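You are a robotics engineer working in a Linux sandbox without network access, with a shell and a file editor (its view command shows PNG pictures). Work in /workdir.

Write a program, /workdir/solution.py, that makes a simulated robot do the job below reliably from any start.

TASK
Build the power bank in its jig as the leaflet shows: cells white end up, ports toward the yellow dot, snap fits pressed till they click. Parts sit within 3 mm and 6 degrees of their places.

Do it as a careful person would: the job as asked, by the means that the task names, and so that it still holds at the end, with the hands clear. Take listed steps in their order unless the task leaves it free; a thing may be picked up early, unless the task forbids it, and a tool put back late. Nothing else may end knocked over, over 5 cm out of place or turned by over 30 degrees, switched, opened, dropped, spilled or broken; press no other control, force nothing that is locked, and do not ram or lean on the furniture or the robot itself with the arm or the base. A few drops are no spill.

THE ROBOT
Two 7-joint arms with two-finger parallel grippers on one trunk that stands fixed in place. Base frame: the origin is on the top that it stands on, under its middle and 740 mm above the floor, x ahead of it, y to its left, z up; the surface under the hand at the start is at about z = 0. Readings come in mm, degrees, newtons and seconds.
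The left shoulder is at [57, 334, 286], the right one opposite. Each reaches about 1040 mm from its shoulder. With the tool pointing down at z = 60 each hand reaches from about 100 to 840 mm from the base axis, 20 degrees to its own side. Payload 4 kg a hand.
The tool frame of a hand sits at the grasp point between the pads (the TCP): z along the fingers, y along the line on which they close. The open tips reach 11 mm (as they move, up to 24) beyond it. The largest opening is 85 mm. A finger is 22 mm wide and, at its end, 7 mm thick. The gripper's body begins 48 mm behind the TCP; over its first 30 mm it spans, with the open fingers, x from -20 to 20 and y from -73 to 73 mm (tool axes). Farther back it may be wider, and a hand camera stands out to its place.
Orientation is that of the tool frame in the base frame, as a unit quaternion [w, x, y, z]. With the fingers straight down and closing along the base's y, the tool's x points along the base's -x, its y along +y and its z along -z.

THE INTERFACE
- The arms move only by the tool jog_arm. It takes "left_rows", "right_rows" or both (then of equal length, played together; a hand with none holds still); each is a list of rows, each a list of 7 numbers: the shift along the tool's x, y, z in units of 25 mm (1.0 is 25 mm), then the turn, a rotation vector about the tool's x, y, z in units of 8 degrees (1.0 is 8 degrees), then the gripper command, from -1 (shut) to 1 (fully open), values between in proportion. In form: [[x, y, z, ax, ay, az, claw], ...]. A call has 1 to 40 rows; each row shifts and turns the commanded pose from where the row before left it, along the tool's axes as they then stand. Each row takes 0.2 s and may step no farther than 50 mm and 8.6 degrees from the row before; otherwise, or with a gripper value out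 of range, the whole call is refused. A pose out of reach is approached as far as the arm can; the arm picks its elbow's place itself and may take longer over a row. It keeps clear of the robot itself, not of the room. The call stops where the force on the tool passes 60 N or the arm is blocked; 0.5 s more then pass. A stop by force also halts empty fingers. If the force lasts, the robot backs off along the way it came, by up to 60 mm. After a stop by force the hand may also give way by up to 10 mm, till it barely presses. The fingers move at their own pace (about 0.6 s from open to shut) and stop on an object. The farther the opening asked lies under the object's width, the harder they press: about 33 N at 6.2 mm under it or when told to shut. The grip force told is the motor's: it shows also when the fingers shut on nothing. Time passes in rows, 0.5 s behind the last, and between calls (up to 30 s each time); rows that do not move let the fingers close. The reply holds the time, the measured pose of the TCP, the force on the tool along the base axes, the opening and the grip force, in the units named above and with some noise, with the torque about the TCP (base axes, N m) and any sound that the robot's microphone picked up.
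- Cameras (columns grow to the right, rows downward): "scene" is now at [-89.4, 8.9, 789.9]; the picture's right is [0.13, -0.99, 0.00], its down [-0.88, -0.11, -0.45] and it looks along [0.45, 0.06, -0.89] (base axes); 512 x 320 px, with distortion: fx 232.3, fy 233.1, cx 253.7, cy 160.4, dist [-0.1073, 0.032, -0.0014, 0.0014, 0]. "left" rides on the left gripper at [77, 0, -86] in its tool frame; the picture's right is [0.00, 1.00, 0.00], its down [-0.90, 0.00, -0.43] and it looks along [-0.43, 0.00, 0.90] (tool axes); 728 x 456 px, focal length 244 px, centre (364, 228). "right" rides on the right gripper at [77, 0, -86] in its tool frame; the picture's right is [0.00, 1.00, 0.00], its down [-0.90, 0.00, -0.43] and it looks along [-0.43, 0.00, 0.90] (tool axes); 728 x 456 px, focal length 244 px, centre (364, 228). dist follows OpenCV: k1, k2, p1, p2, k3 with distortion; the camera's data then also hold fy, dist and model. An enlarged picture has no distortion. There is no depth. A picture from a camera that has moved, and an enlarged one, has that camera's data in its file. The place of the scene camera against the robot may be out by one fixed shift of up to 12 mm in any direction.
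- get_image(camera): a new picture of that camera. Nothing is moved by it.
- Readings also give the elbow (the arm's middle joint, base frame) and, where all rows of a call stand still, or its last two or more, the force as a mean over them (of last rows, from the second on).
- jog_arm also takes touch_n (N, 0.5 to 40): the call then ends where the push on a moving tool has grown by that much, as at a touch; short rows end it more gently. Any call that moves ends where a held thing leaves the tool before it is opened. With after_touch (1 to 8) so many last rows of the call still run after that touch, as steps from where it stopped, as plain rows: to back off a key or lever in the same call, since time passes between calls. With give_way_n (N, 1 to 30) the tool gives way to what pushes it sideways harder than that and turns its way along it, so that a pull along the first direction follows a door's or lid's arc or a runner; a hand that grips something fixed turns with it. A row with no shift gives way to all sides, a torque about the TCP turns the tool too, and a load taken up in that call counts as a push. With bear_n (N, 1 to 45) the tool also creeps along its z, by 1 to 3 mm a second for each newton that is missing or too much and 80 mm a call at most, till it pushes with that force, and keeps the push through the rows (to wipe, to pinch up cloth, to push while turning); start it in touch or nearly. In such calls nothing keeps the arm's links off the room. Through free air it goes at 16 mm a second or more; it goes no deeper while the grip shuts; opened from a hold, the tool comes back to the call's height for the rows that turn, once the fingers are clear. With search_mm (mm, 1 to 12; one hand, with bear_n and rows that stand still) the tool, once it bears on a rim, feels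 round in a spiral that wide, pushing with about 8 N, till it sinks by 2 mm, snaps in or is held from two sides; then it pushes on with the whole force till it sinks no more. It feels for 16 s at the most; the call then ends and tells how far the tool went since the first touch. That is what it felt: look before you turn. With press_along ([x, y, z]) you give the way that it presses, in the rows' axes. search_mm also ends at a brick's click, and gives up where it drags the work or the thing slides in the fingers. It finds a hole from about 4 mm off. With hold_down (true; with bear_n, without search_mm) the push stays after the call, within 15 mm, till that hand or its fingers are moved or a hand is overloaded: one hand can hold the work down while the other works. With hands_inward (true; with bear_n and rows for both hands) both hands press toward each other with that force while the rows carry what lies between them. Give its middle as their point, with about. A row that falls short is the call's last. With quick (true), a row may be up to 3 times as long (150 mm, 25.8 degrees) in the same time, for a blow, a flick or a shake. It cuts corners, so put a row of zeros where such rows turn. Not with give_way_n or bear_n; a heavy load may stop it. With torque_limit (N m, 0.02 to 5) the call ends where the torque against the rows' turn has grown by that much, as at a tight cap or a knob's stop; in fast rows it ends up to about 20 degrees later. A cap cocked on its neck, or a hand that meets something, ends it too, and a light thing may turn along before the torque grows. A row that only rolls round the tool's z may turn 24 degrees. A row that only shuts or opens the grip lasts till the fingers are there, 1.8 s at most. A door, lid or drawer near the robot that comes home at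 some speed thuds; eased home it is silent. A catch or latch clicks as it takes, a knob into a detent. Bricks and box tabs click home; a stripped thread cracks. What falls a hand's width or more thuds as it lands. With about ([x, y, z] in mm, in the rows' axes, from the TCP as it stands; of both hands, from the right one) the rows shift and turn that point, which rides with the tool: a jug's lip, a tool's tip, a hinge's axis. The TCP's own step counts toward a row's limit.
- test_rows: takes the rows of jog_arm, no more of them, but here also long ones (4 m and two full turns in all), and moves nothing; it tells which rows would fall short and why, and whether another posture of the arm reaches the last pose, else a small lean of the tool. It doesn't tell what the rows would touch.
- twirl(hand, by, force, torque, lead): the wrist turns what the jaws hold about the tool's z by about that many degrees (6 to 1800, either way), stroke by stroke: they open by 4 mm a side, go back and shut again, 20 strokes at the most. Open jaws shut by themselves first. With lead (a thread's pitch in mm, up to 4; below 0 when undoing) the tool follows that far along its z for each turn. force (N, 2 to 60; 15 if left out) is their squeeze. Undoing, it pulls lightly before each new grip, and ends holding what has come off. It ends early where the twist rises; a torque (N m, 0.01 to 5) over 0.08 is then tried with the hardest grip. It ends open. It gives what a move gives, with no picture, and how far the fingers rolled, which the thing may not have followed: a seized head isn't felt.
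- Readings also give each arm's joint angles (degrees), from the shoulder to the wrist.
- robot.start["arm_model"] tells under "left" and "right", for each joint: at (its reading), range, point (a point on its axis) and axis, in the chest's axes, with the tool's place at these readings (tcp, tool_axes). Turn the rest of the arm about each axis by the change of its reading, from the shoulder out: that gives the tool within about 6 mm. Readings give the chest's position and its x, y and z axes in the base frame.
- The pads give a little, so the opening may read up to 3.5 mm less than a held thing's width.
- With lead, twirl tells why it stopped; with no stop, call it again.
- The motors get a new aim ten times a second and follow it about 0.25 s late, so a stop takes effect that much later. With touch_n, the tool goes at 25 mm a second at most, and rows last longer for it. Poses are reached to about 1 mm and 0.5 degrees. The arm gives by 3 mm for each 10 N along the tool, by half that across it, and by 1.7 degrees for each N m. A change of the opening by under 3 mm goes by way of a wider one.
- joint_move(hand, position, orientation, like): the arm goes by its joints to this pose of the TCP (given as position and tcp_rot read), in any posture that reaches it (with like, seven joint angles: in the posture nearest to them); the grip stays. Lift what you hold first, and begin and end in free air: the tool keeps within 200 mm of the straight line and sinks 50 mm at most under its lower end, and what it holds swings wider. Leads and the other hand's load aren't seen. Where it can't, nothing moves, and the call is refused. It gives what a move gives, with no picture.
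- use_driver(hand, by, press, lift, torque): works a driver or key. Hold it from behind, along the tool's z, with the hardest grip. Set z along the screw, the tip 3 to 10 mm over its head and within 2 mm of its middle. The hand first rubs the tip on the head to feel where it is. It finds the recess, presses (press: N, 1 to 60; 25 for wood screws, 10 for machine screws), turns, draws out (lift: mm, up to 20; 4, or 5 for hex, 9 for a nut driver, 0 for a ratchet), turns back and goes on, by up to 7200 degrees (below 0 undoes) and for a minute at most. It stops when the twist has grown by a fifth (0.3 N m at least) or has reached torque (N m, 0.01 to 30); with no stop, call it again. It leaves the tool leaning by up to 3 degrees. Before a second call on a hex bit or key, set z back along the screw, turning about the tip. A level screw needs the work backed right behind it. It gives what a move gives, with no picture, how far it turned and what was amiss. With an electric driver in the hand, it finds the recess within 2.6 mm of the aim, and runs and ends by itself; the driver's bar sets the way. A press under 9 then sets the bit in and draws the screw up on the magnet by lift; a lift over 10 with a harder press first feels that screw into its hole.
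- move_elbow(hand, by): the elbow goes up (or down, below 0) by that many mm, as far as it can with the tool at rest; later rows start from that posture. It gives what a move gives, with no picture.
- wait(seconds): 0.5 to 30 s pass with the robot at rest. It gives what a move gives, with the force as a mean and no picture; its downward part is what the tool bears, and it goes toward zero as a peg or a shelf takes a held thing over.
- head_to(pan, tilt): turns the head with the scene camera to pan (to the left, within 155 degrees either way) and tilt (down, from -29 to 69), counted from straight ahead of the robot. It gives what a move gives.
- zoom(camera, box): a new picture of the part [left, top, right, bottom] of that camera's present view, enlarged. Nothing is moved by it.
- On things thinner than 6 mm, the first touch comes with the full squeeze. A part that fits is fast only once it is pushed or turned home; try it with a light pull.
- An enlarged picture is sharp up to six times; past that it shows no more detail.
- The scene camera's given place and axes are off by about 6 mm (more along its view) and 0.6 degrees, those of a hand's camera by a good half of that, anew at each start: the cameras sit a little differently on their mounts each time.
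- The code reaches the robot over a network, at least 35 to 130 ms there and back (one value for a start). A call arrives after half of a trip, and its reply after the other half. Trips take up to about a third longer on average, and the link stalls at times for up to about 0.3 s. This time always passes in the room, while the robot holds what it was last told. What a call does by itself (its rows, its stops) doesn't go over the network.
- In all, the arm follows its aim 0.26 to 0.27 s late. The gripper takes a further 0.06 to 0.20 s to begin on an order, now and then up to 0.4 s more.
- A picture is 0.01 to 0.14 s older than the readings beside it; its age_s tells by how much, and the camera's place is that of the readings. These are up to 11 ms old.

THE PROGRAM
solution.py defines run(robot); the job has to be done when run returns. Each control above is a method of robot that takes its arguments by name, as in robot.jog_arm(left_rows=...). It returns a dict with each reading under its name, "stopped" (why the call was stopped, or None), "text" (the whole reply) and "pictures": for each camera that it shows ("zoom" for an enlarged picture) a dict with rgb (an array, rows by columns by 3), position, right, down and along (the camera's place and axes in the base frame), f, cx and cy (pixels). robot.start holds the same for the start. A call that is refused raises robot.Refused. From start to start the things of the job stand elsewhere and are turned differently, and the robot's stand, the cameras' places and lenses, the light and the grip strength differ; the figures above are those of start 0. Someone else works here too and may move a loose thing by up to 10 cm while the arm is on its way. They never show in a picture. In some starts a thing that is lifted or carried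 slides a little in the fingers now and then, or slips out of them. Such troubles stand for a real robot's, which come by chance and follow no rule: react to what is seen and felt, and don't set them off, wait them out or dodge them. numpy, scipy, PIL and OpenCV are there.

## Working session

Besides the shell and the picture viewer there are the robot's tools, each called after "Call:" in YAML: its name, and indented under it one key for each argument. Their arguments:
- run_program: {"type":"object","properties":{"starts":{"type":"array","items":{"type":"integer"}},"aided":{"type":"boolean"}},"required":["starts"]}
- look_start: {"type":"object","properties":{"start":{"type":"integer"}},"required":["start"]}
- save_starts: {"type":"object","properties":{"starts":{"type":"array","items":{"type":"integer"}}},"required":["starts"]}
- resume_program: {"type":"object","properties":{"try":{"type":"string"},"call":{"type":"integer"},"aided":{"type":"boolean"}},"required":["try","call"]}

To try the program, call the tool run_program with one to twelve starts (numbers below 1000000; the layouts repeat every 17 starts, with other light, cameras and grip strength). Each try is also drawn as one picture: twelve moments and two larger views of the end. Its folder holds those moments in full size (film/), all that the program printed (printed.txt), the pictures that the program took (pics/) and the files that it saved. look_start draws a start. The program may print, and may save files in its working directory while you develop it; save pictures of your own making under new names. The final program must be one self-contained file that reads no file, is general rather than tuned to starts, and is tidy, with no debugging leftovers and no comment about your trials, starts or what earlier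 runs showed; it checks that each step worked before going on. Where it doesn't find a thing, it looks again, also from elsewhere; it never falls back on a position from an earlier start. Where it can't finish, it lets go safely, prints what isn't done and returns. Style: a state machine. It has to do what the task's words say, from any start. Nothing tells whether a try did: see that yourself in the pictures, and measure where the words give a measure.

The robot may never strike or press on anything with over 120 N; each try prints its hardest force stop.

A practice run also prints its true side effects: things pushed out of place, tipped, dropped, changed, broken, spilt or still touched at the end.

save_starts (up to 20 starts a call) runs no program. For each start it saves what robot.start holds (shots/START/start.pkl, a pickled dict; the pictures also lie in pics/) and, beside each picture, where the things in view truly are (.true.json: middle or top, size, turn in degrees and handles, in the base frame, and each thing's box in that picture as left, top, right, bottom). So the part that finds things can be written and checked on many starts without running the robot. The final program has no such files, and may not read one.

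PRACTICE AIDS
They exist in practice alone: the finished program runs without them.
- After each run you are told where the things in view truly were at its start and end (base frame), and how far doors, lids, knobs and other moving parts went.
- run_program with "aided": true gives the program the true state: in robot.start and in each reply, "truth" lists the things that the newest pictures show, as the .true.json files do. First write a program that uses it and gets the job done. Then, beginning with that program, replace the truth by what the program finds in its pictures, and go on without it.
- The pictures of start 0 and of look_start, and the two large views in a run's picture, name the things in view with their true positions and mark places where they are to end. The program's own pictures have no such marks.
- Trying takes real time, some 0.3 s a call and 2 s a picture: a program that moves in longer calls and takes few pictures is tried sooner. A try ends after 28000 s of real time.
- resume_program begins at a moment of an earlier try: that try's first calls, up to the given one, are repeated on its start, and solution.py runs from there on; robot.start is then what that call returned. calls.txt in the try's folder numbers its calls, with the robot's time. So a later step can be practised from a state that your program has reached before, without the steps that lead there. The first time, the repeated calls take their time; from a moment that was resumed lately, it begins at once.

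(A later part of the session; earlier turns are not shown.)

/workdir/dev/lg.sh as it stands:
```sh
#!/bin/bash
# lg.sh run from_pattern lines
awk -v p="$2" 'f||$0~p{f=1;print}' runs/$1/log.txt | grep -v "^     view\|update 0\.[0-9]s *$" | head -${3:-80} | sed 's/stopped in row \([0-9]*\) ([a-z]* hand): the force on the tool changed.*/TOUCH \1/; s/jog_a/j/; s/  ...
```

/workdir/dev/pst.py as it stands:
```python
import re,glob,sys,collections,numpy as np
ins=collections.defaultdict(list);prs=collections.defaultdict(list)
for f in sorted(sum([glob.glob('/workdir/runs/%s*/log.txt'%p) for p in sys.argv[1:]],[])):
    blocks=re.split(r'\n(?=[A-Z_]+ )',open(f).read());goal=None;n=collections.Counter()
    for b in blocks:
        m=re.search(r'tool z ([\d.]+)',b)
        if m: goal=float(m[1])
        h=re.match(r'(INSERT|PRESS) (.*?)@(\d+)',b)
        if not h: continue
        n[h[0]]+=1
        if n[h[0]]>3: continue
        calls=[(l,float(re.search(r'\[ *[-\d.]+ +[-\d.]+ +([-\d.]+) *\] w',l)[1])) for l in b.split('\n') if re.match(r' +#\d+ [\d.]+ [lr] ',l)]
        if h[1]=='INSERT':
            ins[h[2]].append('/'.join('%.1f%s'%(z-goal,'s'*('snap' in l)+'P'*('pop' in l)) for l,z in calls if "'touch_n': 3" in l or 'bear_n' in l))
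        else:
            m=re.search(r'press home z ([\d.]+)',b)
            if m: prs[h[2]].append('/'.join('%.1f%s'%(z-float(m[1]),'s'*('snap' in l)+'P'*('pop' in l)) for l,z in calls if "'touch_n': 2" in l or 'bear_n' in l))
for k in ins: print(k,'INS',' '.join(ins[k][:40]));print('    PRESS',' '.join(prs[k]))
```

```bash
cd /workdir/dev; tail -25 dry.py
```

```text
    B.loose=[noisy(t,1.2,.9) for t in W.loose];W.T,W.q,W.w={},{},{}
    for a in b.arms: T=b.planner.station(a);W.T[a],W.q[a],W.w[a]=T,a.posture(T),30.;a.aim=T;a.opening=30.
    b.arms[0].readings.update(W.reply());b.arm=b.arms[0];t=None
    if mode!='full':
        old=[t for t in W.loose if t.kind is kind][-1];W.loose.remove(old);seen=next(o for o in B.loose if o.kind is kind and o.overlaps(old))
        if mode=='moved': t=free_pose(kind,UPRIGHT,old.middle,100,6,W.all(),B,rng)
        else:
            tilts=(UPRIGHT,)+kind.tumbled if kind.long else kind.tumbled+(ON_END,);u=rng.uniform()
            t=free_pose(kind,tilts[rng.integers(len(tilts))],u*old.middle+(1-u)*jig.middle,70,2,W.all(),B,rng);B.fallen.add(kind)
        W.loose.append(t);B.loose.remove(seen)
        for o in [o for o in W.loose if o.kind is kind and o is not t]:    # the others of its kind are built in first
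            W.loose.remove(o);B.loose=[x for x in B.loose if x.kind is not kind];B.build_in(kind);W.built=list(B.built);b.steps.pop(0)
        B.loose.append(noisy(t,1.2,.8));b.steps=b.steps[:1];W.what=th(t);W.note('layout',seed%17,'jig',jig.middle.round(),W.what,'near',[(o.kind.name,round(t.distance_to(o))) for o in W.all() if o is not t and t.distance_to(o)<25])
    else: W.what='full'
    b.STATES_PER_STEP=b.budget=45;Builder.survey=lambda b:State.CHOOSE;c=time.process_time()
    try: b.run()
    except Exception: W.note(traceback.format_exc());W.events.add('CRASH')
    W.ok=not b.steps;W.cpu=time.process_time()-c
    return W
if __name__=='__main__':
    mode=sys.argv[1] if ':' not in sys.argv[1] else (sys.argv[1].split(':')[0],eval(sys.argv[1].split(':')[1]));seeds=eval(sys.argv[2])
    for seed in [seeds] if isinstance(seeds,int) else seeds:
        w=scenario(seed,mode,isinstance(seeds,int));tr=[l for l in w.log if 'PRINT' in l and 'built' not in l]
        sys.stdout.write('%d %s %s t=%.0f cpu=%.0f ex %d det %d ho %d se %d tr %d %s\n'%(seed,'ok' if w.ok else 'FAIL',w.what,w.t,w.cpu,*[w.count.get(k,0) for k in('examine','detour','hand_over','search')],len(tr),sorted(w.events) or ''));sys.stdout.flush()
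        if isinstance(seeds,int): sys.stdout.write('\n'.join(w.log)+'\n')
```

```bash
cd /workdir/dev; timeout 500 python3 dry.py full "[0,1]" 2>&1 | tail -8
```

```text
0 ok full t=479 cpu=75 ex 18 det 1 ho 0 se 0 tr 0 
1 ok full t=552 cpu=107 ex 19 det 2 ho 0 se 0 tr 0 
```

Call:
run_program:
  starts: [108,109,110,111,112,113,114,115,116]

```text
start 108: the program ran to its end; ended at 1302 s after 754 calls; force stops 0; side effects: none; picture: runs/029_start108/film.png
truly, at the start (base frame, mm): purple cell middle [612.0, 265.0, 33.0], turned -42.0 degrees; purple cell middle [368.0, 117.0, 33.0], turned 15.0 degrees; purple cell middle [544.0, 188.0, 33.0], turned 27.0 degrees; purple cell middle [232.0, 61.0, 33.0], turned 152.0 degrees; purple cell middle [279.0, 33.0, 33.0], turned 158.0 degrees; purple cell middle [377.0, -244.0, 33.0], turned -51.0 degrees; red cell holder middle [232.0, 158.0, 9.0], turned -165.0 degrees; white bottom cap middle [177.0, -21.0, 7.0], turned 0.0 degrees; black cell holder middle [493.0, -54.0, 13.0], turned -101.0 degrees; charge board middle [382.0, -432.0, 7.0], turned -90.0 degrees; teal sleeve middle [487.0, -327.0, 46.0], turned 83.0 degrees; white top cap middle [332.0, -427.0, 5.0], turned 103.0 degrees; orange button middle [315.0, 18.0, 5.0], turned 54.0 degrees; yellow torch lens middle [506.0, -224.0, 5.0], turned -113.0 degrees; dust stopper middle [337.0, -162.0, 7.0], turned -163.0 degrees; dust stopper middle [429.0, -437.0, 7.0], turned 81.0 degrees
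truly, at the end (base frame, mm): purple cell middle [380.0, -101.0, 60.0], turned -110.0 degrees; purple cell middle [380.0, -81.0, 60.0], turned -29.0 degrees; purple cell middle [380.0, -121.0, 60.0], turned 7.0 degrees; purple cell middle [380.0, -60.0, 60.0], turned 135.0 degrees; purple cell middle [380.0, -19.0, 60.0], turned 175.0 degrees; red cell holder middle [380.0, -70.0, 92.0], turned -90.0 degrees; white bottom cap middle [380.0, -70.0, 19.0], turned 90.0 degrees; black cell holder middle [380.0, -70.0, 35.0], turned -90.0 degrees; charge board middle [380.0, -70.0, 104.0], turned -90.0 degrees; teal sleeve middle [380.0, -70.0, 65.0], turned 90.0 degrees; white top cap middle [380.0, -70.0, 113.0], turned -90.0 degrees; orange button middle [380.0, -78.0, 118.0], turned 144.0 degrees; yellow torch lens middle [380.0, -110.0, 118.0], turned -68.0 degrees; dust stopper middle [380.0, -50.0, 119.0], turned -90.0 degrees; dust stopper middle [380.0, -28.0, 119.0], turned 90.0 degrees; board holder leaflet middle [429.0, 750.0, 133.0], turned -90.0 degrees
CARRY: stopped (right hand): the held thing left the tool; the commanded pose is now the measured one
DETOUR: stopped in row 1 (right hand): the held thing left the tool; the commanded pose is now the measured one
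DETOUR: stopped (left hand): the held thing left the tool; the commanded pose is now the measured one
DETOUR: stopped (right hand): the held thing left the tool; the commanded pose is now the measured one
The power bank is built.

start 109: the program ran to its end; ended at 1035 s after 654 calls; force stops 0; side effects: none; picture: runs/029_start109/film.png
truly, at the start (base frame, mm): purple cell middle [435.0, 290.0, 33.0], turned 176.0 degrees; purple cell middle [298.0, 242.0, 33.0], turned 72.0 degrees; purple cell middle [383.0, 136.0, 33.0], turned -162.0 degrees; purple cell middle [460.0, 139.0, 37.0], turned 69.0 degrees; purple cell middle [295.0, 125.0, 33.0], turned -133.0 degrees; purple cell middle [432.0, -29.0, 33.0], turned 95.0 degrees; red cell holder middle [247.0, -16.0, 9.0], turned -22.0 degrees; white bottom cap middle [155.0, 163.0, 7.0], turned -61.0 degrees; black cell holder middle [222.0, -113.0, 13.0], turned -13.0 degrees; charge board middle [240.0, -292.0, 10.0], turned 1.0 degrees; teal sleeve middle [460.0, -173.0, 46.0], turned -96.0 degrees; white top cap middle [466.0, -340.0, 5.0], turned -153.0 degrees; orange button middle [382.0, -191.0, 5.0], turned 81.0 degrees; yellow torch lens middle [315.0, -380.0, 5.0], turned -177.0 degrees; dust stopper middle [203.0, -164.0, 7.0], turned -70.0 degrees; dust stopper middle [368.0, -248.0, 7.0], turned -93.0 degrees
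truly, at the end (base frame, mm): purple cell middle [380.0, -101.0, 60.0], turned 108.0 degrees; purple cell middle [380.0, -19.0, 60.0], turned 27.0 degrees; purple cell middle [380.0, -81.0, 60.0], turned 153.0 degrees; purple cell middle [380.0, -60.0, 60.0], turned 24.0 degrees; purple cell middle [380.0, -39.0, 60.0], turned -156.0 degrees; purple cell middle [380.0, -121.0, 60.0], turned 73.0 degrees; red cell holder middle [380.0, -70.0, 92.0], turned -90.0 degrees; black cell holder middle [380.0, -70.0, 35.0], turned -90.0 degrees; charge board middle [380.0, -70.0, 104.0], turned -90.0 degrees; teal sleeve middle [380.0, -70.0, 65.0], turned -90.0 degrees; white top cap middle [380.0, -70.0, 113.0], turned -90.0 degrees; orange button middle [380.0, -78.0, 118.0], turned 125.0 degrees; dust stopper middle [380.0, -50.0, 119.0], turned -90.0 degrees; dust stopper middle [380.0, -28.0, 119.0], turned -90.0 degrees; board holder leaflet middle [429.0, 750.0, 133.0], turned -90.0 degrees; jaw block middle [190.0, 567.0, 9.0], turned -84.0 degrees
TAKE: the fingers did not shut on the black cell holder
The power bank is built.

start 110: the program ran to its end; ended at 1142 s after 738 calls; force stops 0; side effects: none; picture: runs/029_start110/film.png
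truly, at the start (base frame, mm): purple cell middle [297.0, 327.0, 33.0], turned -171.0 degrees; purple cell middle [390.0, 246.0, 33.0], turned -102.0 degrees; purple cell middle [207.0, 217.0, 33.0], turned -171.0 degrees; purple cell middle [390.0, 147.0, 33.0], turned -159.0 degrees; purple cell middle [460.0, 156.0, 37.0], turned 122.0 degrees; purple cell middle [262.0, 82.0, 33.0], turned 27.0 degrees; red cell holder middle [558.0, 346.0, 9.0], turned -33.0 degrees; white bottom cap middle [299.0, 191.0, 7.0], turned 78.0 degrees; black cell holder middle [125.0, -37.0, 13.0], turned 63.0 degrees; charge board middle [172.0, -253.0, 7.0], turned -130.0 degrees; torch reflector middle [327.0, 86.0, 6.0], turned 171.0 degrees; teal sleeve middle [447.0, -80.0, 46.0], turned -102.0 degrees; white top cap middle [528.0, -359.0, 5.0], turned 153.0 degrees; orange button middle [419.0, -225.0, 5.0], turned -54.0 degrees; yellow torch lens middle [422.0, 25.0, 5.0], turned 36.0 degrees; dust stopper middle [300.0, -346.0, 7.0], turned 74.0 degrees
truly, at the end (base frame, mm): purple cell middle [380.0, 11.0, 60.0], turned -81.0 degrees; purple cell middle [380.0, -51.0, 60.0], turned -147.0 degrees; purple cell middle [380.0, -10.0, 60.0], turned 155.0 degrees; purple cell middle [380.0, -30.0, 60.0], turned 77.0 degrees; purple cell middle [380.0, -71.0, 60.0], turned 27.0 degrees; red cell holder middle [380.0, -20.0, 92.0], turned -90.0 degrees; white bottom cap middle [380.0, -20.0, 19.0], turned 90.0 degrees; charge board middle [380.0, -20.0, 104.0], turned -90.0 degrees; torch reflector middle [380.0, -60.0, 104.0], turned 103.0 degrees; teal sleeve middle [380.0, -20.0, 65.0], turned -90.0 degrees; white top cap middle [380.0, -20.0, 113.0], turned -90.0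 degrees; orange button middle [380.0, -28.0, 118.0], turned -10.0 degrees; yellow torch lens middle [380.0, -60.0, 118.0], turned 134.0 degrees; dust stopper middle [380.0, 0.0, 119.0], turned 90.0 degrees; dust stopper middle [380.0, 22.0, 119.0], turned -90.0 degrees; board holder leaflet middle [429.0, 800.0, 133.0], turned -90.0 degrees
CARRY: stopped (right hand): the held thing left the tool; the commanded pose is now the measured one
TAKE: the fingers did not shut on the torch lens
The power bank is built.

start 111: the program ran to its end; ended at 1041 s after 654 calls; force stops 0; side effects: none; picture: runs/029_start111/film.png
truly, at the start (base frame, mm): purple cell middle [520.0, 515.0, 33.0], turned 120.0 degrees; purple cell middle [401.0, 495.0, 33.0], turned -109.0 degrees; purple cell middle [323.0, 362.0, 33.0], turned 62.0 degrees; purple cell middle [460.0, 439.0, 37.0], turned 69.0 degrees; purple cell middle [320.0, 276.0, 33.0], turned -1.0 degrees; purple cell middle [311.0, 203.0, 33.0], turned 140.0 degrees; red cell holder middle [294.0, 602.0, 9.0], turned 134.0 degrees; white bottom cap middle [251.0, 373.0, 7.0], turned -109.0 degrees; black cell holder middle [456.0, 223.0, 13.0], turned -70.0 degrees; charge board middle [288.0, -178.0, 7.0], turned 80.0 degrees; torch reflector middle [333.0, -47.0, 6.0], turned -100.0 degrees; teal sleeve middle [430.0, 79.0, 46.0], turned -11.0 degrees; white top cap middle [169.0, 165.0, 5.0], turned -113.0 degrees; yellow torch lens middle [276.0, -89.0, 5.0], turned -136.0 degrees; dust stopper middle [461.0, 24.0, 7.0], turned -137.0 degrees; dust stopper middle [252.0, 199.0, 7.0], turned 26.0 degrees
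truly, at the end (base frame, mm): purple cell middle [380.0, 179.0, 60.0], turned 30.0 degrees; purple cell middle [380.0, 199.0, 60.0], turned 161.0 degrees; purple cell middle [380.0, 260.0, 60.0], turned -5.0 degrees; purple cell middle [380.0, 281.0, 60.0], turned -21.0 degrees; purple cell middle [380.0, 240.0, 60.0], turned -68.0 degrees; purple cell middle [380.0, 220.0, 60.0], turned 95.0 degrees; red cell holder middle [380.0, 230.0, 92.0], turned 90.0 degrees; white bottom cap middle [380.0, 230.0, 19.0], turned -90.0 degrees; black cell holder middle [380.0, 230.0, 35.0], turned -90.0 degrees; charge board middle [380.0, 230.0, 104.0], turned -90.0 degrees; teal sleeve middle [380.0, 230.0, 65.0], turned -90.0 degrees; white top cap middle [380.0, 230.0, 113.0], turned -90.0 degrees; orange button middle [380.0, 222.0, 118.0], turned 128.0 degrees; yellow torch lens middle [380.0, 190.0, 118.0], turned -136.0 degrees; dust stopper middle [380.0, 272.0, 119.0], turned -90.0 degrees; dust stopper middle [380.0, 250.0, 119.0], turned 90.0 degrees
The torch reflector is not where it was seen.
The torch reflector is not where it was seen.
The power bank is built.

start 112: the program ran to its end; ended at 1164 s after 676 calls; force stops 0; side effects: none; picture: runs/029_start112/film.png
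truly, at the start (base frame, mm): purple cell middle [445.0, 245.0, 33.0], turned -130.0 degrees; purple cell middle [348.0, 35.0, 33.0], turned 136.0 degrees; purple cell middle [400.0, -27.0, 33.0], turned -146.0 degrees; purple cell middle [406.0, 44.0, 33.0], turned -80.0 degrees; purple cell middle [434.0, -204.0, 33.0], turned 137.0 degrees; purple cell middle [484.0, -215.0, 33.0], turned 21.0 degrees; red cell holder middle [216.0, 21.0, 9.0], turned 91.0 degrees; white bottom cap middle [162.0, -151.0, 7.0], turned -96.0 degrees; black cell holder middle [295.0, 219.0, 13.0], turned 96.0 degrees; charge board middle [356.0, -353.0, 7.0], turned -96.0 degrees; torch reflector middle [221.0, -294.0, 6.0], turned 52.0 degrees; teal sleeve middle [523.0, -459.0, 46.0], turned -57.0 degrees; white top cap middle [370.0, -534.0, 5.0], turned 86.0 degrees; orange button middle [487.0, -134.0, 5.0], turned -80.0 degrees; yellow torch lens middle [270.0, -277.0, 5.0], turned -5.0 degrees; dust stopper middle [329.0, -194.0, 5.0], turned 103.0 degrees
truly, at the end (base frame, mm): purple cell middle [380.0, -119.0, 60.0], turned 162.0 degrees; purple cell middle [380.0, -180.0, 60.0], turned 158.0 degrees; purple cell middle [380.0, -159.0, 60.0], turned -124.0 degrees; purple cell middle [380.0, -201.0, 60.0], turned -35.0 degrees; purple cell middle [380.0, -139.0, 60.0], turned -156.0 degrees; purple cell middle [380.0, -221.0, 60.0], turned 89.0 degrees; white bottom cap middle [380.0, -170.0, 19.0], turned -90.0 degrees; charge board middle [380.0, -170.0, 104.0], turned -90.0 degrees; teal sleeve middle [380.0, -170.0, 65.0], turned 90.0 degrees; white top cap middle [380.0, -170.0, 113.0], turned -90.0 degrees; orange button middle [380.0, -178.0, 118.0],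 turned -34.0 degrees; yellow torch lens middle [381.0, -210.0, 118.0], turned -5.0 degrees; dust stopper middle [380.0, -128.0, 119.0], turned 90.0 degrees; dust stopper middle [380.0, -150.0, 119.0], turned -90.0 degrees; board holder leaflet middle [429.0, 650.0, 133.0], turned -90.0 degrees; jaw block middle [190.0, 467.0, 9.0], turned -84.0 degrees
The top cap sits in its place, but no click was heard.
The power bank is built.

start 113: the program ran to its end; ended at 1194 s after 751 calls; force stops 0; side effects: none; picture: runs/029_start113/film.png
truly, at the start (base frame, mm): purple cell middle [374.0, 226.0, 33.0], turned 106.0 degrees; purple cell middle [375.0, 64.0, 33.0], turned 118.0 degrees; purple cell middle [585.0, 84.0, 33.0], turned -146.0 degrees; purple cell middle [510.0, 28.0, 33.0], turned -102.0 degrees; purple cell middle [460.0, 6.0, 37.0], turned 122.0 degrees; purple cell middle [407.0, -320.0, 33.0], turned -170.0 degrees; red cell holder middle [231.0, -168.0, 9.0], turned 55.0 degrees; white bottom cap middle [459.0, -214.0, 7.0], turned -82.0 degrees; black cell holder middle [183.0, 78.0, 13.0], turned 136.0 degrees; charge board middle [368.0, -500.0, 7.0], turned 107.0 degrees; torch reflector middle [471.0, -312.0, 6.0], turned -150.0 degrees; teal sleeve middle [478.0, -423.0, 46.0], turned -93.0 degrees; white top cap middle [170.0, -455.0, 5.0], turned -81.0 degrees; orange button middle [284.0, -537.0, 5.0], turned -56.0 degrees; yellow torch lens middle [285.0, -268.0, 5.0], turned 64.0 degrees; dust stopper middle [316.0, -393.0, 7.0], turned -49.0 degrees
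truly, at the end (base frame, mm): purple cell middle [380.0, -119.0, 60.0], turned 61.0 degrees; purple cell middle [380.0, -221.0, 60.0], turned 141.0 degrees; purple cell middle [380.0, -139.0, 60.0], turned -145.0 degrees; purple cell middle [380.0, -180.0, 60.0], turned -56.0 degrees; purple cell middle [380.0, -159.0, 60.0], turned 145.0 degrees; purple cell middle [380.0, -201.0, 60.0], turned 78.0 degrees; red cell holder middle [380.0, -170.0, 92.0], turned 90.0 degrees; white bottom cap middle [380.0, -170.0, 19.0], turned -90.0 degrees; black cell holder middle [380.0, -170.0, 35.0], turned 90.0 degrees; charge board middle [380.0, -170.0, 104.0], turned -90.0 degrees; torch reflector middle [380.0, -210.0, 104.0], turned -129.0 degrees; teal sleeve middle [380.0, -170.0, 65.0], turned -90.0 degrees; white top cap middle [380.0, -170.0, 114.0], turned -90.0 degrees; orange button middle [380.0, -178.0, 120.0], turned 57.0 degrees; yellow torch lens middle [380.0, -210.0, 120.0], turned 42.0 degrees; dust stopper middle [380.0, -128.0, 121.0], turned 90.0 degrees
The bottom cap is not where it was seen.
The torch reflector is not where it was seen.
INSERT: the dust stopper stops 3.3 mm short of its seat
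INSERT: the dust stopper stops 3.5 mm short of its seat
INSERT: the dust stopper stops 3.4 mm short of its seat
The top cap sits in its place, but no click was heard.
The power bank is built.

start 114: the program ran to its end; ended at 1068 s after 657 calls; force stops 0; side effects: none; picture: runs/029_start114/film.png
truly, at the start (base frame, mm): purple cell middle [360.0, 337.0, 37.0], turned -90.0 degrees; purple cell middle [441.0, 309.0, 33.0], turned 130.0 degrees; purple cell middle [360.0, 272.0, 37.0], turned 16.0 degrees; purple cell middle [360.0, 239.0, 37.0], turned 69.0 degrees; purple cell middle [360.0, 206.0, 37.0], turned 122.0 degrees; purple cell middle [193.0, 83.0, 33.0], turned -88.0 degrees; red cell holder middle [20.0, 172.0, 9.0], turned -101.0 degrees; white bottom cap middle [228.0, 293.0, 7.0], turned 107.0 degrees; black cell holder middle [142.0, 235.0, 13.0], turned 102.0 degrees; charge board middle [300.0, 32.0, 19.0], turned -2.0 degrees; teal sleeve middle [401.0, 33.0, 46.0], turned 97.0 degrees; white top cap middle [334.0, -150.0, 5.0], turned 0.0 degrees; yellow torch lens middle [114.0, 8.0, 5.0], turned 29.0 degrees; dust stopper middle [322.0, -303.0, 7.0], turned 9.0 degrees; dust stopper middle [213.0, -7.0, 7.0], turned 87.0 degrees; power bank leaflet middle [534.0, 30.0, 133.0], turned -90.0 degrees
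truly, at the end (base frame, mm): purple cell middle [280.0, 40.0, 60.0], turned -135.0 degrees; purple cell middle [280.0, -21.0, 60.0], turned 62.0 degrees; purple cell middle [280.0, 61.0, 60.0], turned 16.0 degrees; purple cell middle [280.0, 81.0, 60.0], turned 24.0 degrees; purple cell middle [280.0, 19.0, 60.0], turned 100.0 degrees; white bottom cap middle [280.0, 30.0, 19.0], turned 90.0 degrees; charge board middle [280.0, 30.0, 104.0], turned -90.0 degrees; teal sleeve middle [280.0, 30.0, 65.0], turned 90.0 degrees; white top cap middle [280.0, 30.0, 113.0], turned -90.0 degrees; yellow torch lens middle [280.0, -10.0, 118.0], turned 97.0 degrees; dust stopper middle [280.0, 50.0, 119.0], turned 90.0 degrees; dust stopper middle [280.0, 72.0, 119.0], turned 90.0 degrees; board holder leaflet middle [329.0, 850.0, 133.0], turned -90.0 degrees
The power bank is built.

start 115: the program ran to its end; ended at 1205 s after 741 calls; force stops 0; side effects: none; picture: runs/029_start115/film.png
truly, at the start (base frame, mm): purple cell middle [276.0, 351.0, 33.0], turned 97.0 degrees; purple cell middle [460.0, 404.0, 37.0], turned -37.0 degrees; purple cell middle [208.0, 376.0, 33.0], turned -62.0 degrees; purple cell middle [391.0, 235.0, 33.0], turned 157.0 degrees; purple cell middle [302.0, 228.0, 33.0], turned 74.0 degrees; purple cell middle [490.0, 120.0, 33.0], turned 121.0 degrees; red cell holder middle [222.0, 70.0, 9.0], turned -85.0 degrees; white bottom cap middle [544.0, 554.0, 7.0], turned -163.0 degrees; black cell holder middle [173.0, 277.0, 13.0], turned -81.0 degrees; charge board middle [355.0, -276.0, 17.0], turned 19.0 degrees; torch reflector middle [502.0, -136.0, 6.0], turned -167.0 degrees; teal sleeve middle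 [437.0, -96.0, 46.0], turned -74.0 degrees; white top cap middle [355.0, -287.0, 5.0], turned 149.0 degrees; orange button middle [356.0, -178.0, 5.0], turned -8.0 degrees; dust stopper middle [432.0, 108.0, 7.0], turned -53.0 degrees; dust stopper middle [309.0, 60.0, 7.0], turned -61.0 degrees
truly, at the end (base frame, mm): purple cell middle [380.0, 160.0, 60.0], turned -173.0 degrees; purple cell middle [380.0, 99.0, 60.0], turned -127.0 degrees; purple cell middle [380.0, 181.0, 60.0], turned 6.0 degrees; purple cell middle [380.0, 120.0, 60.0], turned 112.0 degrees; purple cell middle [380.0, 140.0, 60.0], turned 29.0 degrees; purple cell middle [380.0, 78.0, 60.0], turned 76.0 degrees; red cell holder middle [380.0, 130.0, 92.0], turned -90.0 degrees; white bottom cap middle [380.0, 130.0, 19.0], turned 90.0 degrees; black cell holder middle [380.0, 130.0, 35.0], turned -90.0 degrees; charge board middle [380.0, 130.0, 104.0], turned -90.0 degrees; torch reflector middle [381.0, 90.0, 104.0], turned -77.0 degrees; teal sleeve middle [380.0, 130.0, 65.0], turned -90.0 degrees; white top cap middle [380.0, 130.0, 113.0], turned -90.0 degrees; orange button middle [380.0, 122.0, 118.0], turned 37.0 degrees; yellow torch lens middle [380.0, 90.0, 118.0], turned -7.0 degrees; dust stopper middle [380.0, 172.0, 119.0], turned -90.0 degrees
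TAKE: the fingers did not shut on the dust stopper
The power bank is built.

start 116: the program ran to its end; ended at 1123 s after 566 calls; force stops 0; side effects: none; picture: runs/029_start116/film.png
truly, at the start (base frame, mm): purple cell middle [217.0, 170.0, 33.0], turned 131.0 degrees; purple cell middle [508.0, 158.0, 33.0], turned 19.0 degrees; purple cell middle [581.0, 122.0, 33.0], turned 19.0 degrees; purple cell middle [153.0, 20.0, 33.0], turned -55.0 degrees; purple cell middle [460.0, 56.0, 37.0], turned 122.0 degrees; purple cell middle [305.0, -186.0, 33.0], turned 24.0 degrees; red cell holder middle [307.0, 193.0, 9.0], turned -135.0 degrees; white bottom cap middle [202.0, -94.0, 7.0], turned 19.0 degrees; black cell holder middle [221.0, 70.0, 13.0], turned -177.0 degrees; charge board middle [333.0, -363.0, 13.0], turned -91.0 degrees; torch reflector middle [443.0, -208.0, 6.0], turned -55.0 degrees; teal sleeve middle [381.0, -531.0, 46.0], turned 118.0 degrees; white top cap middle [462.0, -376.0, 5.0], turned -70.0 degrees; yellow torch lens middle [420.0, -260.0, 5.0], turned 127.0 degrees; dust stopper middle [474.0, -286.0, 7.0], turned 116.0 degrees; power bank leaflet middle [618.0, -125.0, 133.0], turned -92.0 degrees
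truly, at the end (base frame, mm): purple cell middle [380.0, -130.0, 60.0], turned 131.0 degrees; purple cell middle [380.0, -171.0, 60.0], turned -26.0 degrees; purple cell middle [380.0, -89.0, 60.0], turned 19.0 degrees; purple cell middle [380.0, -109.0, 60.0], turned -55.0 degrees; purple cell middle [460.0, 56.0, 37.0], turned 122.0 degrees; purple cell middle [380.0, -150.0, 60.0], turned 69.0 degrees; red cell holder middle [307.0, 193.0, 9.0], turned -135.0 degrees; white bottom cap middle [380.0, -120.0, 19.0], turned 90.0 degrees; black cell holder middle [380.0, -120.0, 35.0], turned 90.0 degrees; charge board middle [333.0, -363.0, 13.0], turned -91.0 degrees; torch reflector middle [443.0, -208.0, 6.0], turned -55.0 degrees; teal sleeve middle [381.0, -531.0, 46.0], turned 118.0 degrees; white top cap middle [462.0, -376.0, 5.0], turned -70.0 degrees; orange button middle [188.0, -477.0, 5.0], turned 47.0 degrees; yellow torch lens middle [420.0, -260.0, 5.0], turned 127.0 degrees; dust stopper middle [474.0, -286.0, 7.0], turned 116.0 degrees
Not built in: cell, red cell holder, charge board, torch reflector, sleeve, top cap, torch lens, button, dust stopper, dust stopper.
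```

```bash
cd /workdir; python3 dev/pst.py 029; dev/lg.sh 029_start112 "^INSERT sleeve" 22 200; dev/lg.sh 029_start112 "^INSERT top" 34 200; dev/lg.sh 029_start113 "^INSERT sleeve" 22 200;  dev/lg.sh 029_start113 "^INSERT top" 34 200
```

```text
bottom cap INS 0.4 3.5/0.6 1.1 0.8 0.8 1.0 0.8 1.4 0.9
    PRESS 1.4/-0.6s 1.3/-0.2s 1.5/-0.3s 1.5/-0.3s 1.6/-0.3s 1.7/-0.3s 1.3/-0.4s 1.3/-0.4s 1.5/-0.5s
black cell holder INS -0.3s -0.1s -0.1s -0.4s -0.3s -0.2s -0.4s -0.2s 0.1s
    PRESS 
cell INS 0.0 17.9/0.4 0.1 0.3 0.0 0.0 0.2 6.8/-0.0 0.4 -0.4 0.5 -0.1 18.0/0.4 0.2 0.1 0.3 18.9/7.3 0.0 -0.3 0.3 0.0 0.3 0.1 -0.1 0.1 0.0 0.4 0.3 17.2/0.5 -0.3 17.1/-0.2 0.0 -0.0 17.2/-0.6 0.3 -0.2 0.1 17.6/0.2 0.9 0.2
    PRESS 
red cell holder INS 0.1 -0.2 -0.7 -0.6 -0.5 -0.3 -0.6 0.1
    PRESS 0.1/0.0 -0.1/-0.2 0.0/-0.1 -0.3/-0.4 0.1/0.0 0.0/-0.1 -0.2/-0.3 0.0/-0.1
charge board INS -0.3s -0.4s 0.1s 0.4s -0.1s -0.0s -0.0s 0.7s
    PRESS 
torch reflector INS 0.0s -0.0s 0.7s -0.2s 0.0s 0.0s -0.1s 0.1s
    PRESS 
sleeve INS -0.1s -0.9s -0.8s 0.6 -0.6s -0.5s 4.9/0.2s 0.5s
    PRESS 0.0/-1.0 -0.3/-1.2 -0.1/-0.9 0.8/-0.9s 0.0/-1.1 -0.3/-1.2 -0.3/-0.9 -0.2/-1.0
top cap INS 0.8 1.2 1.2 0.6 1.0 1.1 2.1/1.1 1.8/1.5
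    PRESS 1.4/0.1s 1.7/0.2s 1.5/0.3s 1.5/0.4s 1.5/0.0sP/0.2/0.0/0.2/-0.1 1.4s/1.1P/1.4/1.1/1.6/1.3 1.3/1.1/1.4/1.1/1.4/1.1 1.5/0.2s 1.6/0.1s
torch lens INS -0.2s -0.2s 0.1s 0.1s -0.5s 2.0/0.6 0.9s -0.1s
    PRESS 0.9s/0.5
button INS 0.1s 0.0s 0.4s -0.1s -0.3s 1.8/1.3 0.1s -0.1s
    PRESS 1.2s/0.9
dust stopper INS 0.3s 0.2 0.0 0.0s 4.2/0.2 0.0s -0.6s -0.3s 0.7s 4.8/-0.5s 6.1/3.2 5.6/3.4 3.4/3.3 0.8s 0.2s 1.5 1.1 0.4s
    PRESS 0.1s/-0.1 0.7s/0.1 0.3s/0.2 0.4s/0.2 0.4s/0.1
INSERT sleeve@6 t=788
 #438 793.2 r j n=1 [ 380.1 -170. 214.1] w 27.5 F [-0.4 -0.6 -1.3] 
 #439 794.8 r j n=5 {'t': 4} [ 380.2 -170.3 192.9] w 27.5 F [-0.1 -0.5 -1.2] 
 #440 803.3 r j n=39 {'t': 3} [ 379.9 -170.5 98.2] w 27.5 F [ 1. 0.2 -3.1] HEARD snap TOUCH 39
 #441 804.7 r j n=2 [ 379.9 -170.4 99.3] w 36.8 F [-0.5 1.4 0.2] 
 #442 805.9 r j n=3 [ 380. -170.3 141.5] w 36.8 F [ 0.3 0.5 -0.1] 
PRESS sleeve@6 t=806
 #443 807.0 r j n=2 [ 380.1 -170.3 141.4] w 18.9 F [0.1 0.6 0.3] 
 #444 807.8 r j n=1 [ 379.7 -170.6 141.8] w 18.9 F [ 0.1 -0.2 -0.3] 
 #445 811.1 r j n=16 {'t': 2} [ 380.4 -170.7 135.5] w 18.9 F [0.4 0.5 0.3] TOUCH 14
 #446 812.9 r j n=6 {'bear_n': 20} [ 380.5 -170.4 134.4] w 19.1 F [ 0.1 -0.6 19.7] 
 #447 813.8 r joint n=0 [ 380.7 -170.8 141.5] w 18.7 F [-0.2 0. 0.2] ('Q', [25, 20, -1, 117, 1, 43, 63])
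 press home z 135.50 ['snap']
ADVANCE sleeve@6 t=814
CHOOSE top cap@5 t=814
 #448 815.9 r j n=1 [ 380.6 -170.1 147.4] w 40.3 F [-0.9 0.3 0.1] 
 #449 818.6 r joint n=0 [ 408.4 -293. 147.5] w 40.3 F [-0.5 -0.4 -0.6] ('Q', [6, 18, 0, 118, 0, 44, 26])
 #450 823.5 r joint n=0 [ 324.1 -532.6 126.3] w 40.3 F [0.1 0.8 1. ] ('Q', [-37, 19, 1, 122, -1, 38, -56])
 #452 824.3 r j n=1 [ 324.1 -532.5 124.3] w 40.3 F [ 0.1 0. -0.2] 
 grasp right top cap [ 368.6 -535.8 5. ] yaw -94.5 s 0.96 tool [ 368.57 -535.79 27.8 ] yaw 86 lean -0 open 40 w 27.9 detours 0 cost 4
EXAMINE top cap@5 t=824
 update 1.2s 
INSERT top cap@5 t=850
 #473 853.4 r j n=1 [ 381. -170.2 153.1] w 27.9 F [ 0.1 -1.5 -0.1] 
 #474 854.1 r joint n=0 [ 381.1 -170.1 153.2] w 27.9 F [-0.4 -0.1 -0.6] ('Q', [25, 19, -2, 116, 0, 45, 64])
 #475 855.3 r j n=3 {'t': 4} [ 380.5 -170.7 141.9] w 27.9 F [ 0. 0. -0.7] 
 #476 857.2 r j n=8 {'t': 3} [ 380.2 -170.5 137. ] w 27.9 F [0.5 0. 0.7] TOUCH 6
 #477 858.4 r j n=2 [ 380.5 -169.5 137. ] w 37.2 F [0.9 0.3 0.7] 
 #478 859.1 r j n=1 [ 380.8 -170.5 148.8] w 37.2 F [ 0. 0.1 -0.3] 
PRESS top cap@5 t=859
 #479 860.5 r j n=2 [ 380.9 -170.5 148.6] w 0.1 F [ 0.3 -0.1 -1.1] 
 #480 861.3 r j n=1 [ 380.2 -163.7 148.2] w 0.1 F [0.2 0.2 0.2] 
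 #481 864.0 r j n=16 {'t': 2} [ 379.2 -163.4 143.4] w 0.1 F [ 0.4 -0.2 1.5] TOUCH 11
 #482 865.8 r j n=6 {'bear_n': 24} [ 380.1 -163.1 141.9] w 0.1 F [-0.8 -0.4 23.9] HEARD snap, pop 
 #483 866.7 r joint n=0 [ 380. -162.7 148.5] w 0.1 F [0.7 0.9 0.5] ('Q', [26, 20, -2, 116, 1, 44, 61])
 #484 867.5 r j n=1 [ 380.5 -163.8 148.5] w 0.1 F [ 1. 0.8 -1. ] 
 #485 870.6 r j n=16 {'t': 2} [ 379.8 -164.2 142.1] w 0.1 F [ 0.2 -0.2 -0.2] TOUCH 13
 #486 872.6 r j n=6 {'bear_n': 32} [ 380.3 -164.1 141.9] w 0.1 F [-1.2 -0.7 32.5] 
 #487 873.5 r joint n=0 [ 380.2 -164.6 148.3] w 0.1 F [-1.1 0. 0.6] ('Q', [25, 20, -3, 116, 1, 44, 62])
 #488 874.3 r j n=1 [ 380.2 -163.2 147.6] w 0.1 F [ 0.1 0.6 -0.6] 
 #489 877.1 r j n=16 {'t': 2} [ 380.2 -164.2 142.1] w 0.1 F [-0.6 0.3 0.5] TOUCH 11
 #490 878.9 r j n=6 {'bear_n': 40} [ 380.2 -164. 141.8] w 0.1 F [-1.5 -1.3 38.6] 
 #491 879.9 r joint n=0 [ 380.6 -164.4 148.7] w 0.1 F [ 0.4 0.1 -0.4] ('Q', [25, 19, -3, 116, 2, 44, 61])
 press home z 141.90 ['snap', 'pop']
ADVANCE top cap@5 t=880
CHOOSE torch lens@4 t=880
 #492 883.3 r j n=1 [ 380.6 -164.2 157.6] w 0.1 F [0.1 0.4 0.1] 
 #493 887.9 r joint n=0 [ 335.7 -621.6 339.8] w 0.1 F [-0.4 -0.1 -0.7] ('Q', [-46, 12, 1, 86, 0, 81, 137])
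 #494 888.8 r joint n=0 [ 317.2 -636.3 339.5] w 0.1 F [0.6 0.2 0.7] ('Q', [-49, 12, 2, 87, 0, 81, 141])
 #495 890.4 l j n=1 [459.8 329.7 340.3] w 28.2 F [ 0.1 -0.1 -0.5] 
 #496 891.5 l joint n=0 [477.5 293.3 335.8] w 28.2 F [-0.8 0.1 0.1] ('Q', [6, 15, 1, 84, 0, 81, 85])
 #497 895.8 l joint n=0 [ 224.7 -278.1 133.7] w 28.2 F [-0.2 -0.2 -0.1] ('Q', [74, 52, -1, 56, 1, 71, 14])
 #499 896.7 l j n=1 [ 224.5 -277.6 123.9] w 28.2 F [-0.3 0.4 0.4] 
 grasp left torch lens [ 270.1 -278.3 4.5] lvl 0.0 s 0.95 tool [ 270.1 -278.25 29.2 ] yaw 90 lean -0 open 28 w 15.9 detours 0 cost 138
EXAMINE torch lens@4 t=897
 update 1.3s 
INSERT sleeve@6 t=738
 #438 743.1 r j n=1 [ 381.2 -169.1 213.9] w 27.3 F [-0.2 -0.5 -1. ] 
 #439 744.7 r j n=5 {'t': 4} [ 381.3 -169.1 192.4] w 27.3 F [ 0.6 0.5 -1.9] 
 #440 753.2 r j n=39 {'t': 3} [ 380. -169.6 98.4] w 27.3 F [-0.5 1. -4.3] HEARD snap TOUCH 39
 #441 754.4 r j n=2 [ 381.1 -170. 99.2] w 36.8 F [ 0.4 -0.2 1.3] 
 #442 755.6 r j n=3 [ 381.7 -170. 142.5] w 36.8 F [ 0.2 0.3 -0.1] 
PRESS sleeve@6 t=756
 #443 756.8 r j n=2 [ 381.8 -170.1 142.6] w 18.9 F [-0.2 1.1 -0.2] 
 #444 757.5 r j n=1 [ 380.7 -169.7 142.5] w 18.9 F [-1. -0.4 0.6] 
 #445 760.8 r j n=16 {'t': 2} [ 380.5 -170.1 135.2] w 18.9 F [ 0.1 -0.2 1.1] TOUCH 13
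 #446 762.6 r j n=6 {'bear_n': 20} [ 380.7 -170.2 134.3] w 19.8 F [-1.3 0.1 19.6] 
 #447 763.5 r joint n=0 [ 381. -170.9 141. ] w 18.8 F [-0.4 0. -0.7] ('Q', [25, 20, -1, 117, 1, 42, 63])
 press home z 135.50 ['snap']
ADVANCE sleeve@6 t=764
CHOOSE top cap@5 t=764
 #448 765.5 r j n=1 [ 380.5 -170.7 148.1] w 40.1 F [ 0.8 -0.2 -0.1] 
 #449 767.2 r joint n=0 [ 382.6 -298.7 146.9] w 40.1 F [-0.4 -0.2 0.4] ('Q', [4, 20, -1, 117, -1, 50, 49])
 #450 771.4 r joint n=0 [ 134.2 -516.1 129.5] w 40.1 F [ 0.3 -0.4 -0.9] ('Q', [-73, 26, 2, 122, -4, 62, -3])
 #452 772.2 r j n=1 [ 134.4 -516.1 112.5] w 40.1 F [-0.1 -0.6 0.3] 
 grasp right top cap [ 170.2 -456.4 5. ] yaw 99.0 s 0.95 tool [ 171.19 -462.72 30.11] yaw -261 lean -30 open 40 w 27.9 detours 0 cost 62
EXAMINE top cap@5 t=772
 update 12.9s 
INSERT top cap@5 t=802
 #475 806.6 r j n=1 [ 379.7 -175.8 166.7] w 27.6 F [ 0.3 -0.1 0.2] 
 #476 808.2 r j n=5 {'t': 4} [ 379.1 -175.8 144.1] w 27.6 F [-0.5 -0.2 -0.5] 
 #477 809.9 r j n=8 {'t': 3} [ 379.4 -175.9 139.8] w 27.6 F [-0.6 0.7 0. ] TOUCH 6
 #478 811.1 r j n=2 [ 379.4 -175.9 139.7] w 37.3 F [ 0.2 0.3 -0.3] 
 #479 811.9 r j n=1 [ 379.3 -175.9 150.6] w 37.3 F [-0.3 -0.3 -0.5] 
PRESS top cap@5 t=812
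 #480 813.3 r j n=2 [ 379.4 -175.9 150.6] w 0.3 F [-0.1 0.2 -0.6] 
 #481 814.8 r j n=4 [ 379.6 -162.6 147.3] w 0.3 F [ 0.3 -0.8 0.3] 
 #482 815.6 r joint n=0 [ 379.8 -164. 148.1] w 0.3 F [ 0.3 -0.2 -0.1] ('Q', [47, 20, 26, 117, -12, 46, -104])
 #483 818.2 r j n=16 {'t': 2} [ 380.5 -163.6 143.3] w 0.3 F [ 0. -0.3 0.8] HEARD snap TOUCH 10
 #484 820.0 r j n=6 {'bear_n': 24} [ 380.9 -163.2 143. ] w 0.3 F [-0.5 -1.3 24.9] HEARD pop 
 #485 820.9 r joint n=0 [ 381.1 -163.1 149.7] w 0.3 F [ 0.2 -0.4 0.4] ('Q', [48, 20, 26, 116, -12, 46, -104])
 #486 821.6 r j n=1 [ 379.9 -163.7 147.8] w 0.3 F [ 0.1 0.3 -0.3] 
 #487 824.2 r j n=16 {'t': 2} [ 380.1 -163.6 143.3] w 0.3 F [0.3 0.8 0.9] TOUCH 10
 #488 825.9 r j n=6 {'bear_n': 32} [ 380.6 -163.5 143. ] w 0.3 F [-1.9 0. 31. ] 
 #489 826.9 r joint n=0 [ 380.1 -163.7 149.9] w 0.3 F [-0.3 -0.3 -0.5] ('Q', [48, 20, 26, 117, -12, 46, -104])
 #490 827.6 r j n=1 [ 379.4 -163.8 147.7] w 0.3 F [ 0.6 -0.4 0. ] 
 #491 830.3 r j n=16 {'t': 2} [ 380.3 -163.9 143.5] w 0.3 F [-0.1 -0.4 0.2] TOUCH 10
 #492 832.1 r j n=6 {'bear_n': 40} [ 380.6 -163.6 143.2] w 0.3 F [-2.3 1.1 38.4] 
 #493 833.0 r joint n=0 [ 380.4 -163.9 149.9] w 0.3 F [ 0.5 0.2 -0.3] ('Q', [48, 20, 26, 117, -12, 46, -104])
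 press home z 141.90 ['snap', 'pop']
INSPECT top cap@5 t=833
 #494 834.6 r j n=1 [ 379.7 -163.3 153.8] w 41.5 F [ 0.2 0.3 -0.2] 
 #495 844.1 r joint n=0 [ 424.8 -170. 238.6] w 41.5 F [ 0.6 -0.3 -0.5] ('Q', [22, 16, -2, 100, 0, 63, 66])
 #498 846.2 r joint n=0 [ 414.9 -169.5 238.2] w 41.5 F [ 0.5 0.8 -0.1] ('Q', [25, 15, 1, 102, 0, 63, 66])
 #499 847.6 r joint n=0 [ 379.8 -170.1 200.6] w 41.5 F [-0.9 0. -0.4] ('Q', [26, 14, 0, 112, 0, 54, 64])
 #500 848.4 r j n=1 [ 380. -170.8 188.9] w 41.5 F [-1. -0.8 0.1] 
 measure case 56 top cap [ 380. -169.9 113.1] yaw 90.1 tilt 0.0 lvl 108.1 s 1.00 -> top cap [ 379.7 -169.8 114.2] yaw 90.0 tilt 1.0 lvl 108.9 s 0.90 7.6s 
 #503 854.8 r joint n=0 [ 379.8 -170.7 188. ] w 41.5 F [-0.2 0.4 -0.2] ('Q', [26, 15, 0, 113, 0, 52, 64])
 #504 855.8 r joint n=0 [ 379.7 -169.5 165.2] w 41.5 F [-0.3 -0.4 -0.6] ('Q', [26, 18, 0, 115, 0, 48, 64])
 #505 856.6 r j n=1 [ 379.8 -170.5 153.3] w 41.5 F [ 0.2 0. -0.2] 
PRESS top cap@5 t=857
 #506 858.0 r j n=2 [ 379.9 -170.5 153.2] w 0.0 F [0.3 0.4 1.3] 
```

```bash
cd /workdir; for f in runs/*/log.txt; do awk -v f=$f '/^[A-Z_]+ /{st=$0} /HEARD.*pop/{print f, "|", st, "|", $0}' $f | sed 's/real=[0-9]* cpu=[0-9]*//; s/  */ /g' | cut -c1-230; done; grep -h -o "HEARD [a-z, ]*" runs/02[5-9]*/log.txt | sed 's/ stopped.*//' | sort | uniq -c | sort -rn | head -20; grep -n "48[0-9]" runs/029_start112/calls.txt | head -12 | cut -c1-200
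```

```text
runs/018_start34/log.txt | PRESS top cap@0 t=796 | #484 811.1 r jog_a n=5 [380.9 73.7 144.1] w 0.0 F [ 0.1 -8.3 17.1] HEARD pop 
runs/018_start34/log.txt | PRESS top cap@0 t=796 | #494 824.1 r jog_a n=3 [378.2 -15.7 143.1] w 0.0 F [-1. 8.1 20.3] HEARD pop, pop 
runs/018_start34/log.txt | PRESS top cap@0 t=796 | #499 831.3 r jog_a n=5 [374.4 -6.6 141.8] w 0.0 F [-0.4 1.3 2.9] HEARD pop, pop stopped in row 5 (right hand): the arm was blocked; the commanded pose is now the measured one
runs/018_start43/log.txt | EXAMINE cell@-10 t=272 | #165 275.5 r jog_a n=3 [401.4 215. 79. ] w 20.7 F [0.9 0.4 1.7] HEARD pop 
runs/018_start43/log.txt | CHOOSE top cap@0 t=753 | #421 772.3 r jog_a n=9 [203. 146. 114.9] w 40.3 F [ 0.5 0.7 -0.4] HEARD pop 
runs/018_start43/log.txt | PRESS top cap@0 t=817 | #450 825.0 r jog_a n=3 [378.5 183.5 142.4] w 0.0 F [-1.2 5.8 13. ] HEARD pop 
runs/018_start43/log.txt | PRESS top cap@0 t=817 | #455 831.5 r jog_a n=4 [381.6 273.8 147.3] w 0.0 F [ -0.5 -10.4 24.4] HEARD pop 
runs/019_start35/log.txt | INSERT cell@10 t=364 | #219 366.6 l jog_a n=4 [380.8 48.8 135.7] w 18.0 F [-0.3 -0.5 -0.6] HEARD pop 
runs/019_start35/log.txt | INSERT cell@51 t=581 | #355 583.4 l jog_a n=5 [383.5 78.3 127.7] w 18.0 F [ 0.6 -0.5 22. ] HEARD pop 
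runs/019_start38/log.txt | PRESS top cap@0 t=621 | #389 633.1 r jog_a n=6 {'bear_n': 24, 'give_way_n': 1} [ 380.8 -120. 142.7] w 0.2 F [-1.2 0. 23.3] HEARD pop 
runs/019_start38/log.txt | PRESS top cap@0 t=621 | #418 676.0 r jog_a n=6 {'bear_n': 40, 'give_way_n': 1} [381.3 -19. 142.2] w 0.2 F [-1.5 -1. 39. ] HEARD pop 
runs/019_start38/log.txt | EXAMINE dust stopper@42 t=967 | #631 979.1 r jog_a n=3 [417.7 -66.7 207.2] w 35.8 F [-0.4 -0.4 0.6] HEARD pop 
runs/019_start39/log.txt | EXAMINE torch lens@-40 t=707 | #446 712.9 r jog_a n=3 [434.9 83. 74.9] w 27.8 F [0.5 1.1 1.1] HEARD pop, pop 
runs/019_start39/log.txt | CHOOSE torch lens@-40 t=714 | #450 725.5 r jog_a n=12 [457.7 36.9 120.5] w 27.8 F [ 0.3 0.5 -0.7] HEARD pop ('E', [307.0, -126.0, 557.0], [40.0, 50.0, 6.0, 67.0, -13.0, 76.0, -32.0])
runs/025_start70/log.txt | INSERT cell@10 t=522 | #290 542.2 l jog_a n=6 {'bear_n': 8, 'search_mm': 3} [331. 141.3 85.5] w 18.5 F [0.3 0.9 1.1] HEARD pop stopped in row 6 (left hand): it sank and bears again, or is held from two s
runs/026_start87/log.txt | INSERT dust stopper@2 t=1256 | #775 1262.9 l jog_a n=2 [331.1 121. 146.1] w 18.0 F [-0.3 -0.9 -0.4] HEARD pop 
runs/026_start88/log.txt | INSERT torch lens@4 t=893 | #547 898.9 l jog_a n=2 [379.7 91.6 144.1] w 24.9 F [ 0. -0.6 -0.5] HEARD pop 
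runs/026_start89/log.txt | PRESS top cap@5 t=796 | #432 801.5 r jog_a n=6 {'bear_n': 24, 'give_way_n': 1} [380.8 -63.6 144.3] w 0.0 F [-0.5 0.4 22.9] HEARD pop 
runs/026_start89/log.txt | INSERT torch lens@4 t=868 | #488 892.5 l jog_a n=6 {'bear_n': 8, 'search_mm': 3} [ 380.1 -114.9 145.1] w 16.1 F [0.3 3.2 7.7] HEARD pop 
runs/026_start89/log.txt | PRESS torch lens@4 t=896 | #499 907.0 l jog_a n=6 {'bear_n': 20, 'give_way_n': 1} [ 380.9 -111. 147. ] w 0.0 F [-1.2 1.5 17.8] HEARD pop, snap 
runs/026_start89/log.txt | INSERT dust stopper@1 t=1119 | #651 1138.3 r jog_a n=6 {'bear_n': 8, 'search_mm': 3} [375.9 -48.1 149.3] w 9.2 F [1.3 1. 0.7] HEARD pop, pop stopped in row 6 (right hand): it sank and bears again, or is 
runs/026_start89/log.txt | INSERT dust stopper@1 t=1226 | #714 1242.4 r jog_a n=6 {'bear_n': 8, 'search_mm': 3} [380.4 -45.4 146.7] w 8.9 F [-0.5 -1.7 1.9] HEARD pop stopped in row 6 (right hand): it sank and bears again, or is he
runs/026_start89/log.txt | CARRY dust stopper@1 t=1245 | #718 1247.1 r joint n=0 [328.9 -94.6 180.2] w 9.0 F [0.1 0. 0.3] HEARD pop, pop, thud ('Q', [43, 17, 0, 112, 2, 53, 46])
runs/026_start91/log.txt | INSERT cell@11 t=536 | #287 559.6 l jog_a n=6 {'bear_n': 8, 'search_mm': 3} [378.4 -37.1 102. ] w 18.0 F [ 0.7 -1. 1. ] HEARD pop stopped in row 6 (left hand): it sank and bears again, or is held from tw
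runs/029_start112/log.txt | PRESS top cap@5 t=859 | #482 865.8 r jog_a n=6 {'bear_n': 24, 'give_way_n': 1} [ 380.1 -163.1 141.9] w 0.1 F [-0.8 -0.4 23.9] HEARD snap, pop 
runs/029_start113/log.txt | PRESS top cap@5 t=812 | #484 820.0 r jog_a n=6 {'bear_n': 24, 'give_way_n': 1} [ 380.9 -163.2 143. ] w 0.3 F [-0.5 -1.3 24.9] HEARD pop 
    205 HEARD snap
     72 HEARD snap  
      5 HEARD pop  
      3 HEARD thud  
      3 HEARD pop
      1 HEARD thud, thud  
      1 HEARD snap, pop  
      1 HEARD pop, snap  
      1 HEARD pop, pop, thud  
      1 HEARD pop, pop
236:236 484.4 s jog_arm
237:237 485.6 s jog_arm
238:238 486.9 s jog_arm
239:239 488.0 s wait
240:240 488.0 s zoom
480:480 861.3 s jog_arm
481:481 864.0 s jog_arm
482:482 865.8 s jog_arm
483:483 866.7 s joint_move
484:484 867.5 s jog_arm
485:485 870.6 s jog_arm
486:486 872.6 s jog_arm
```

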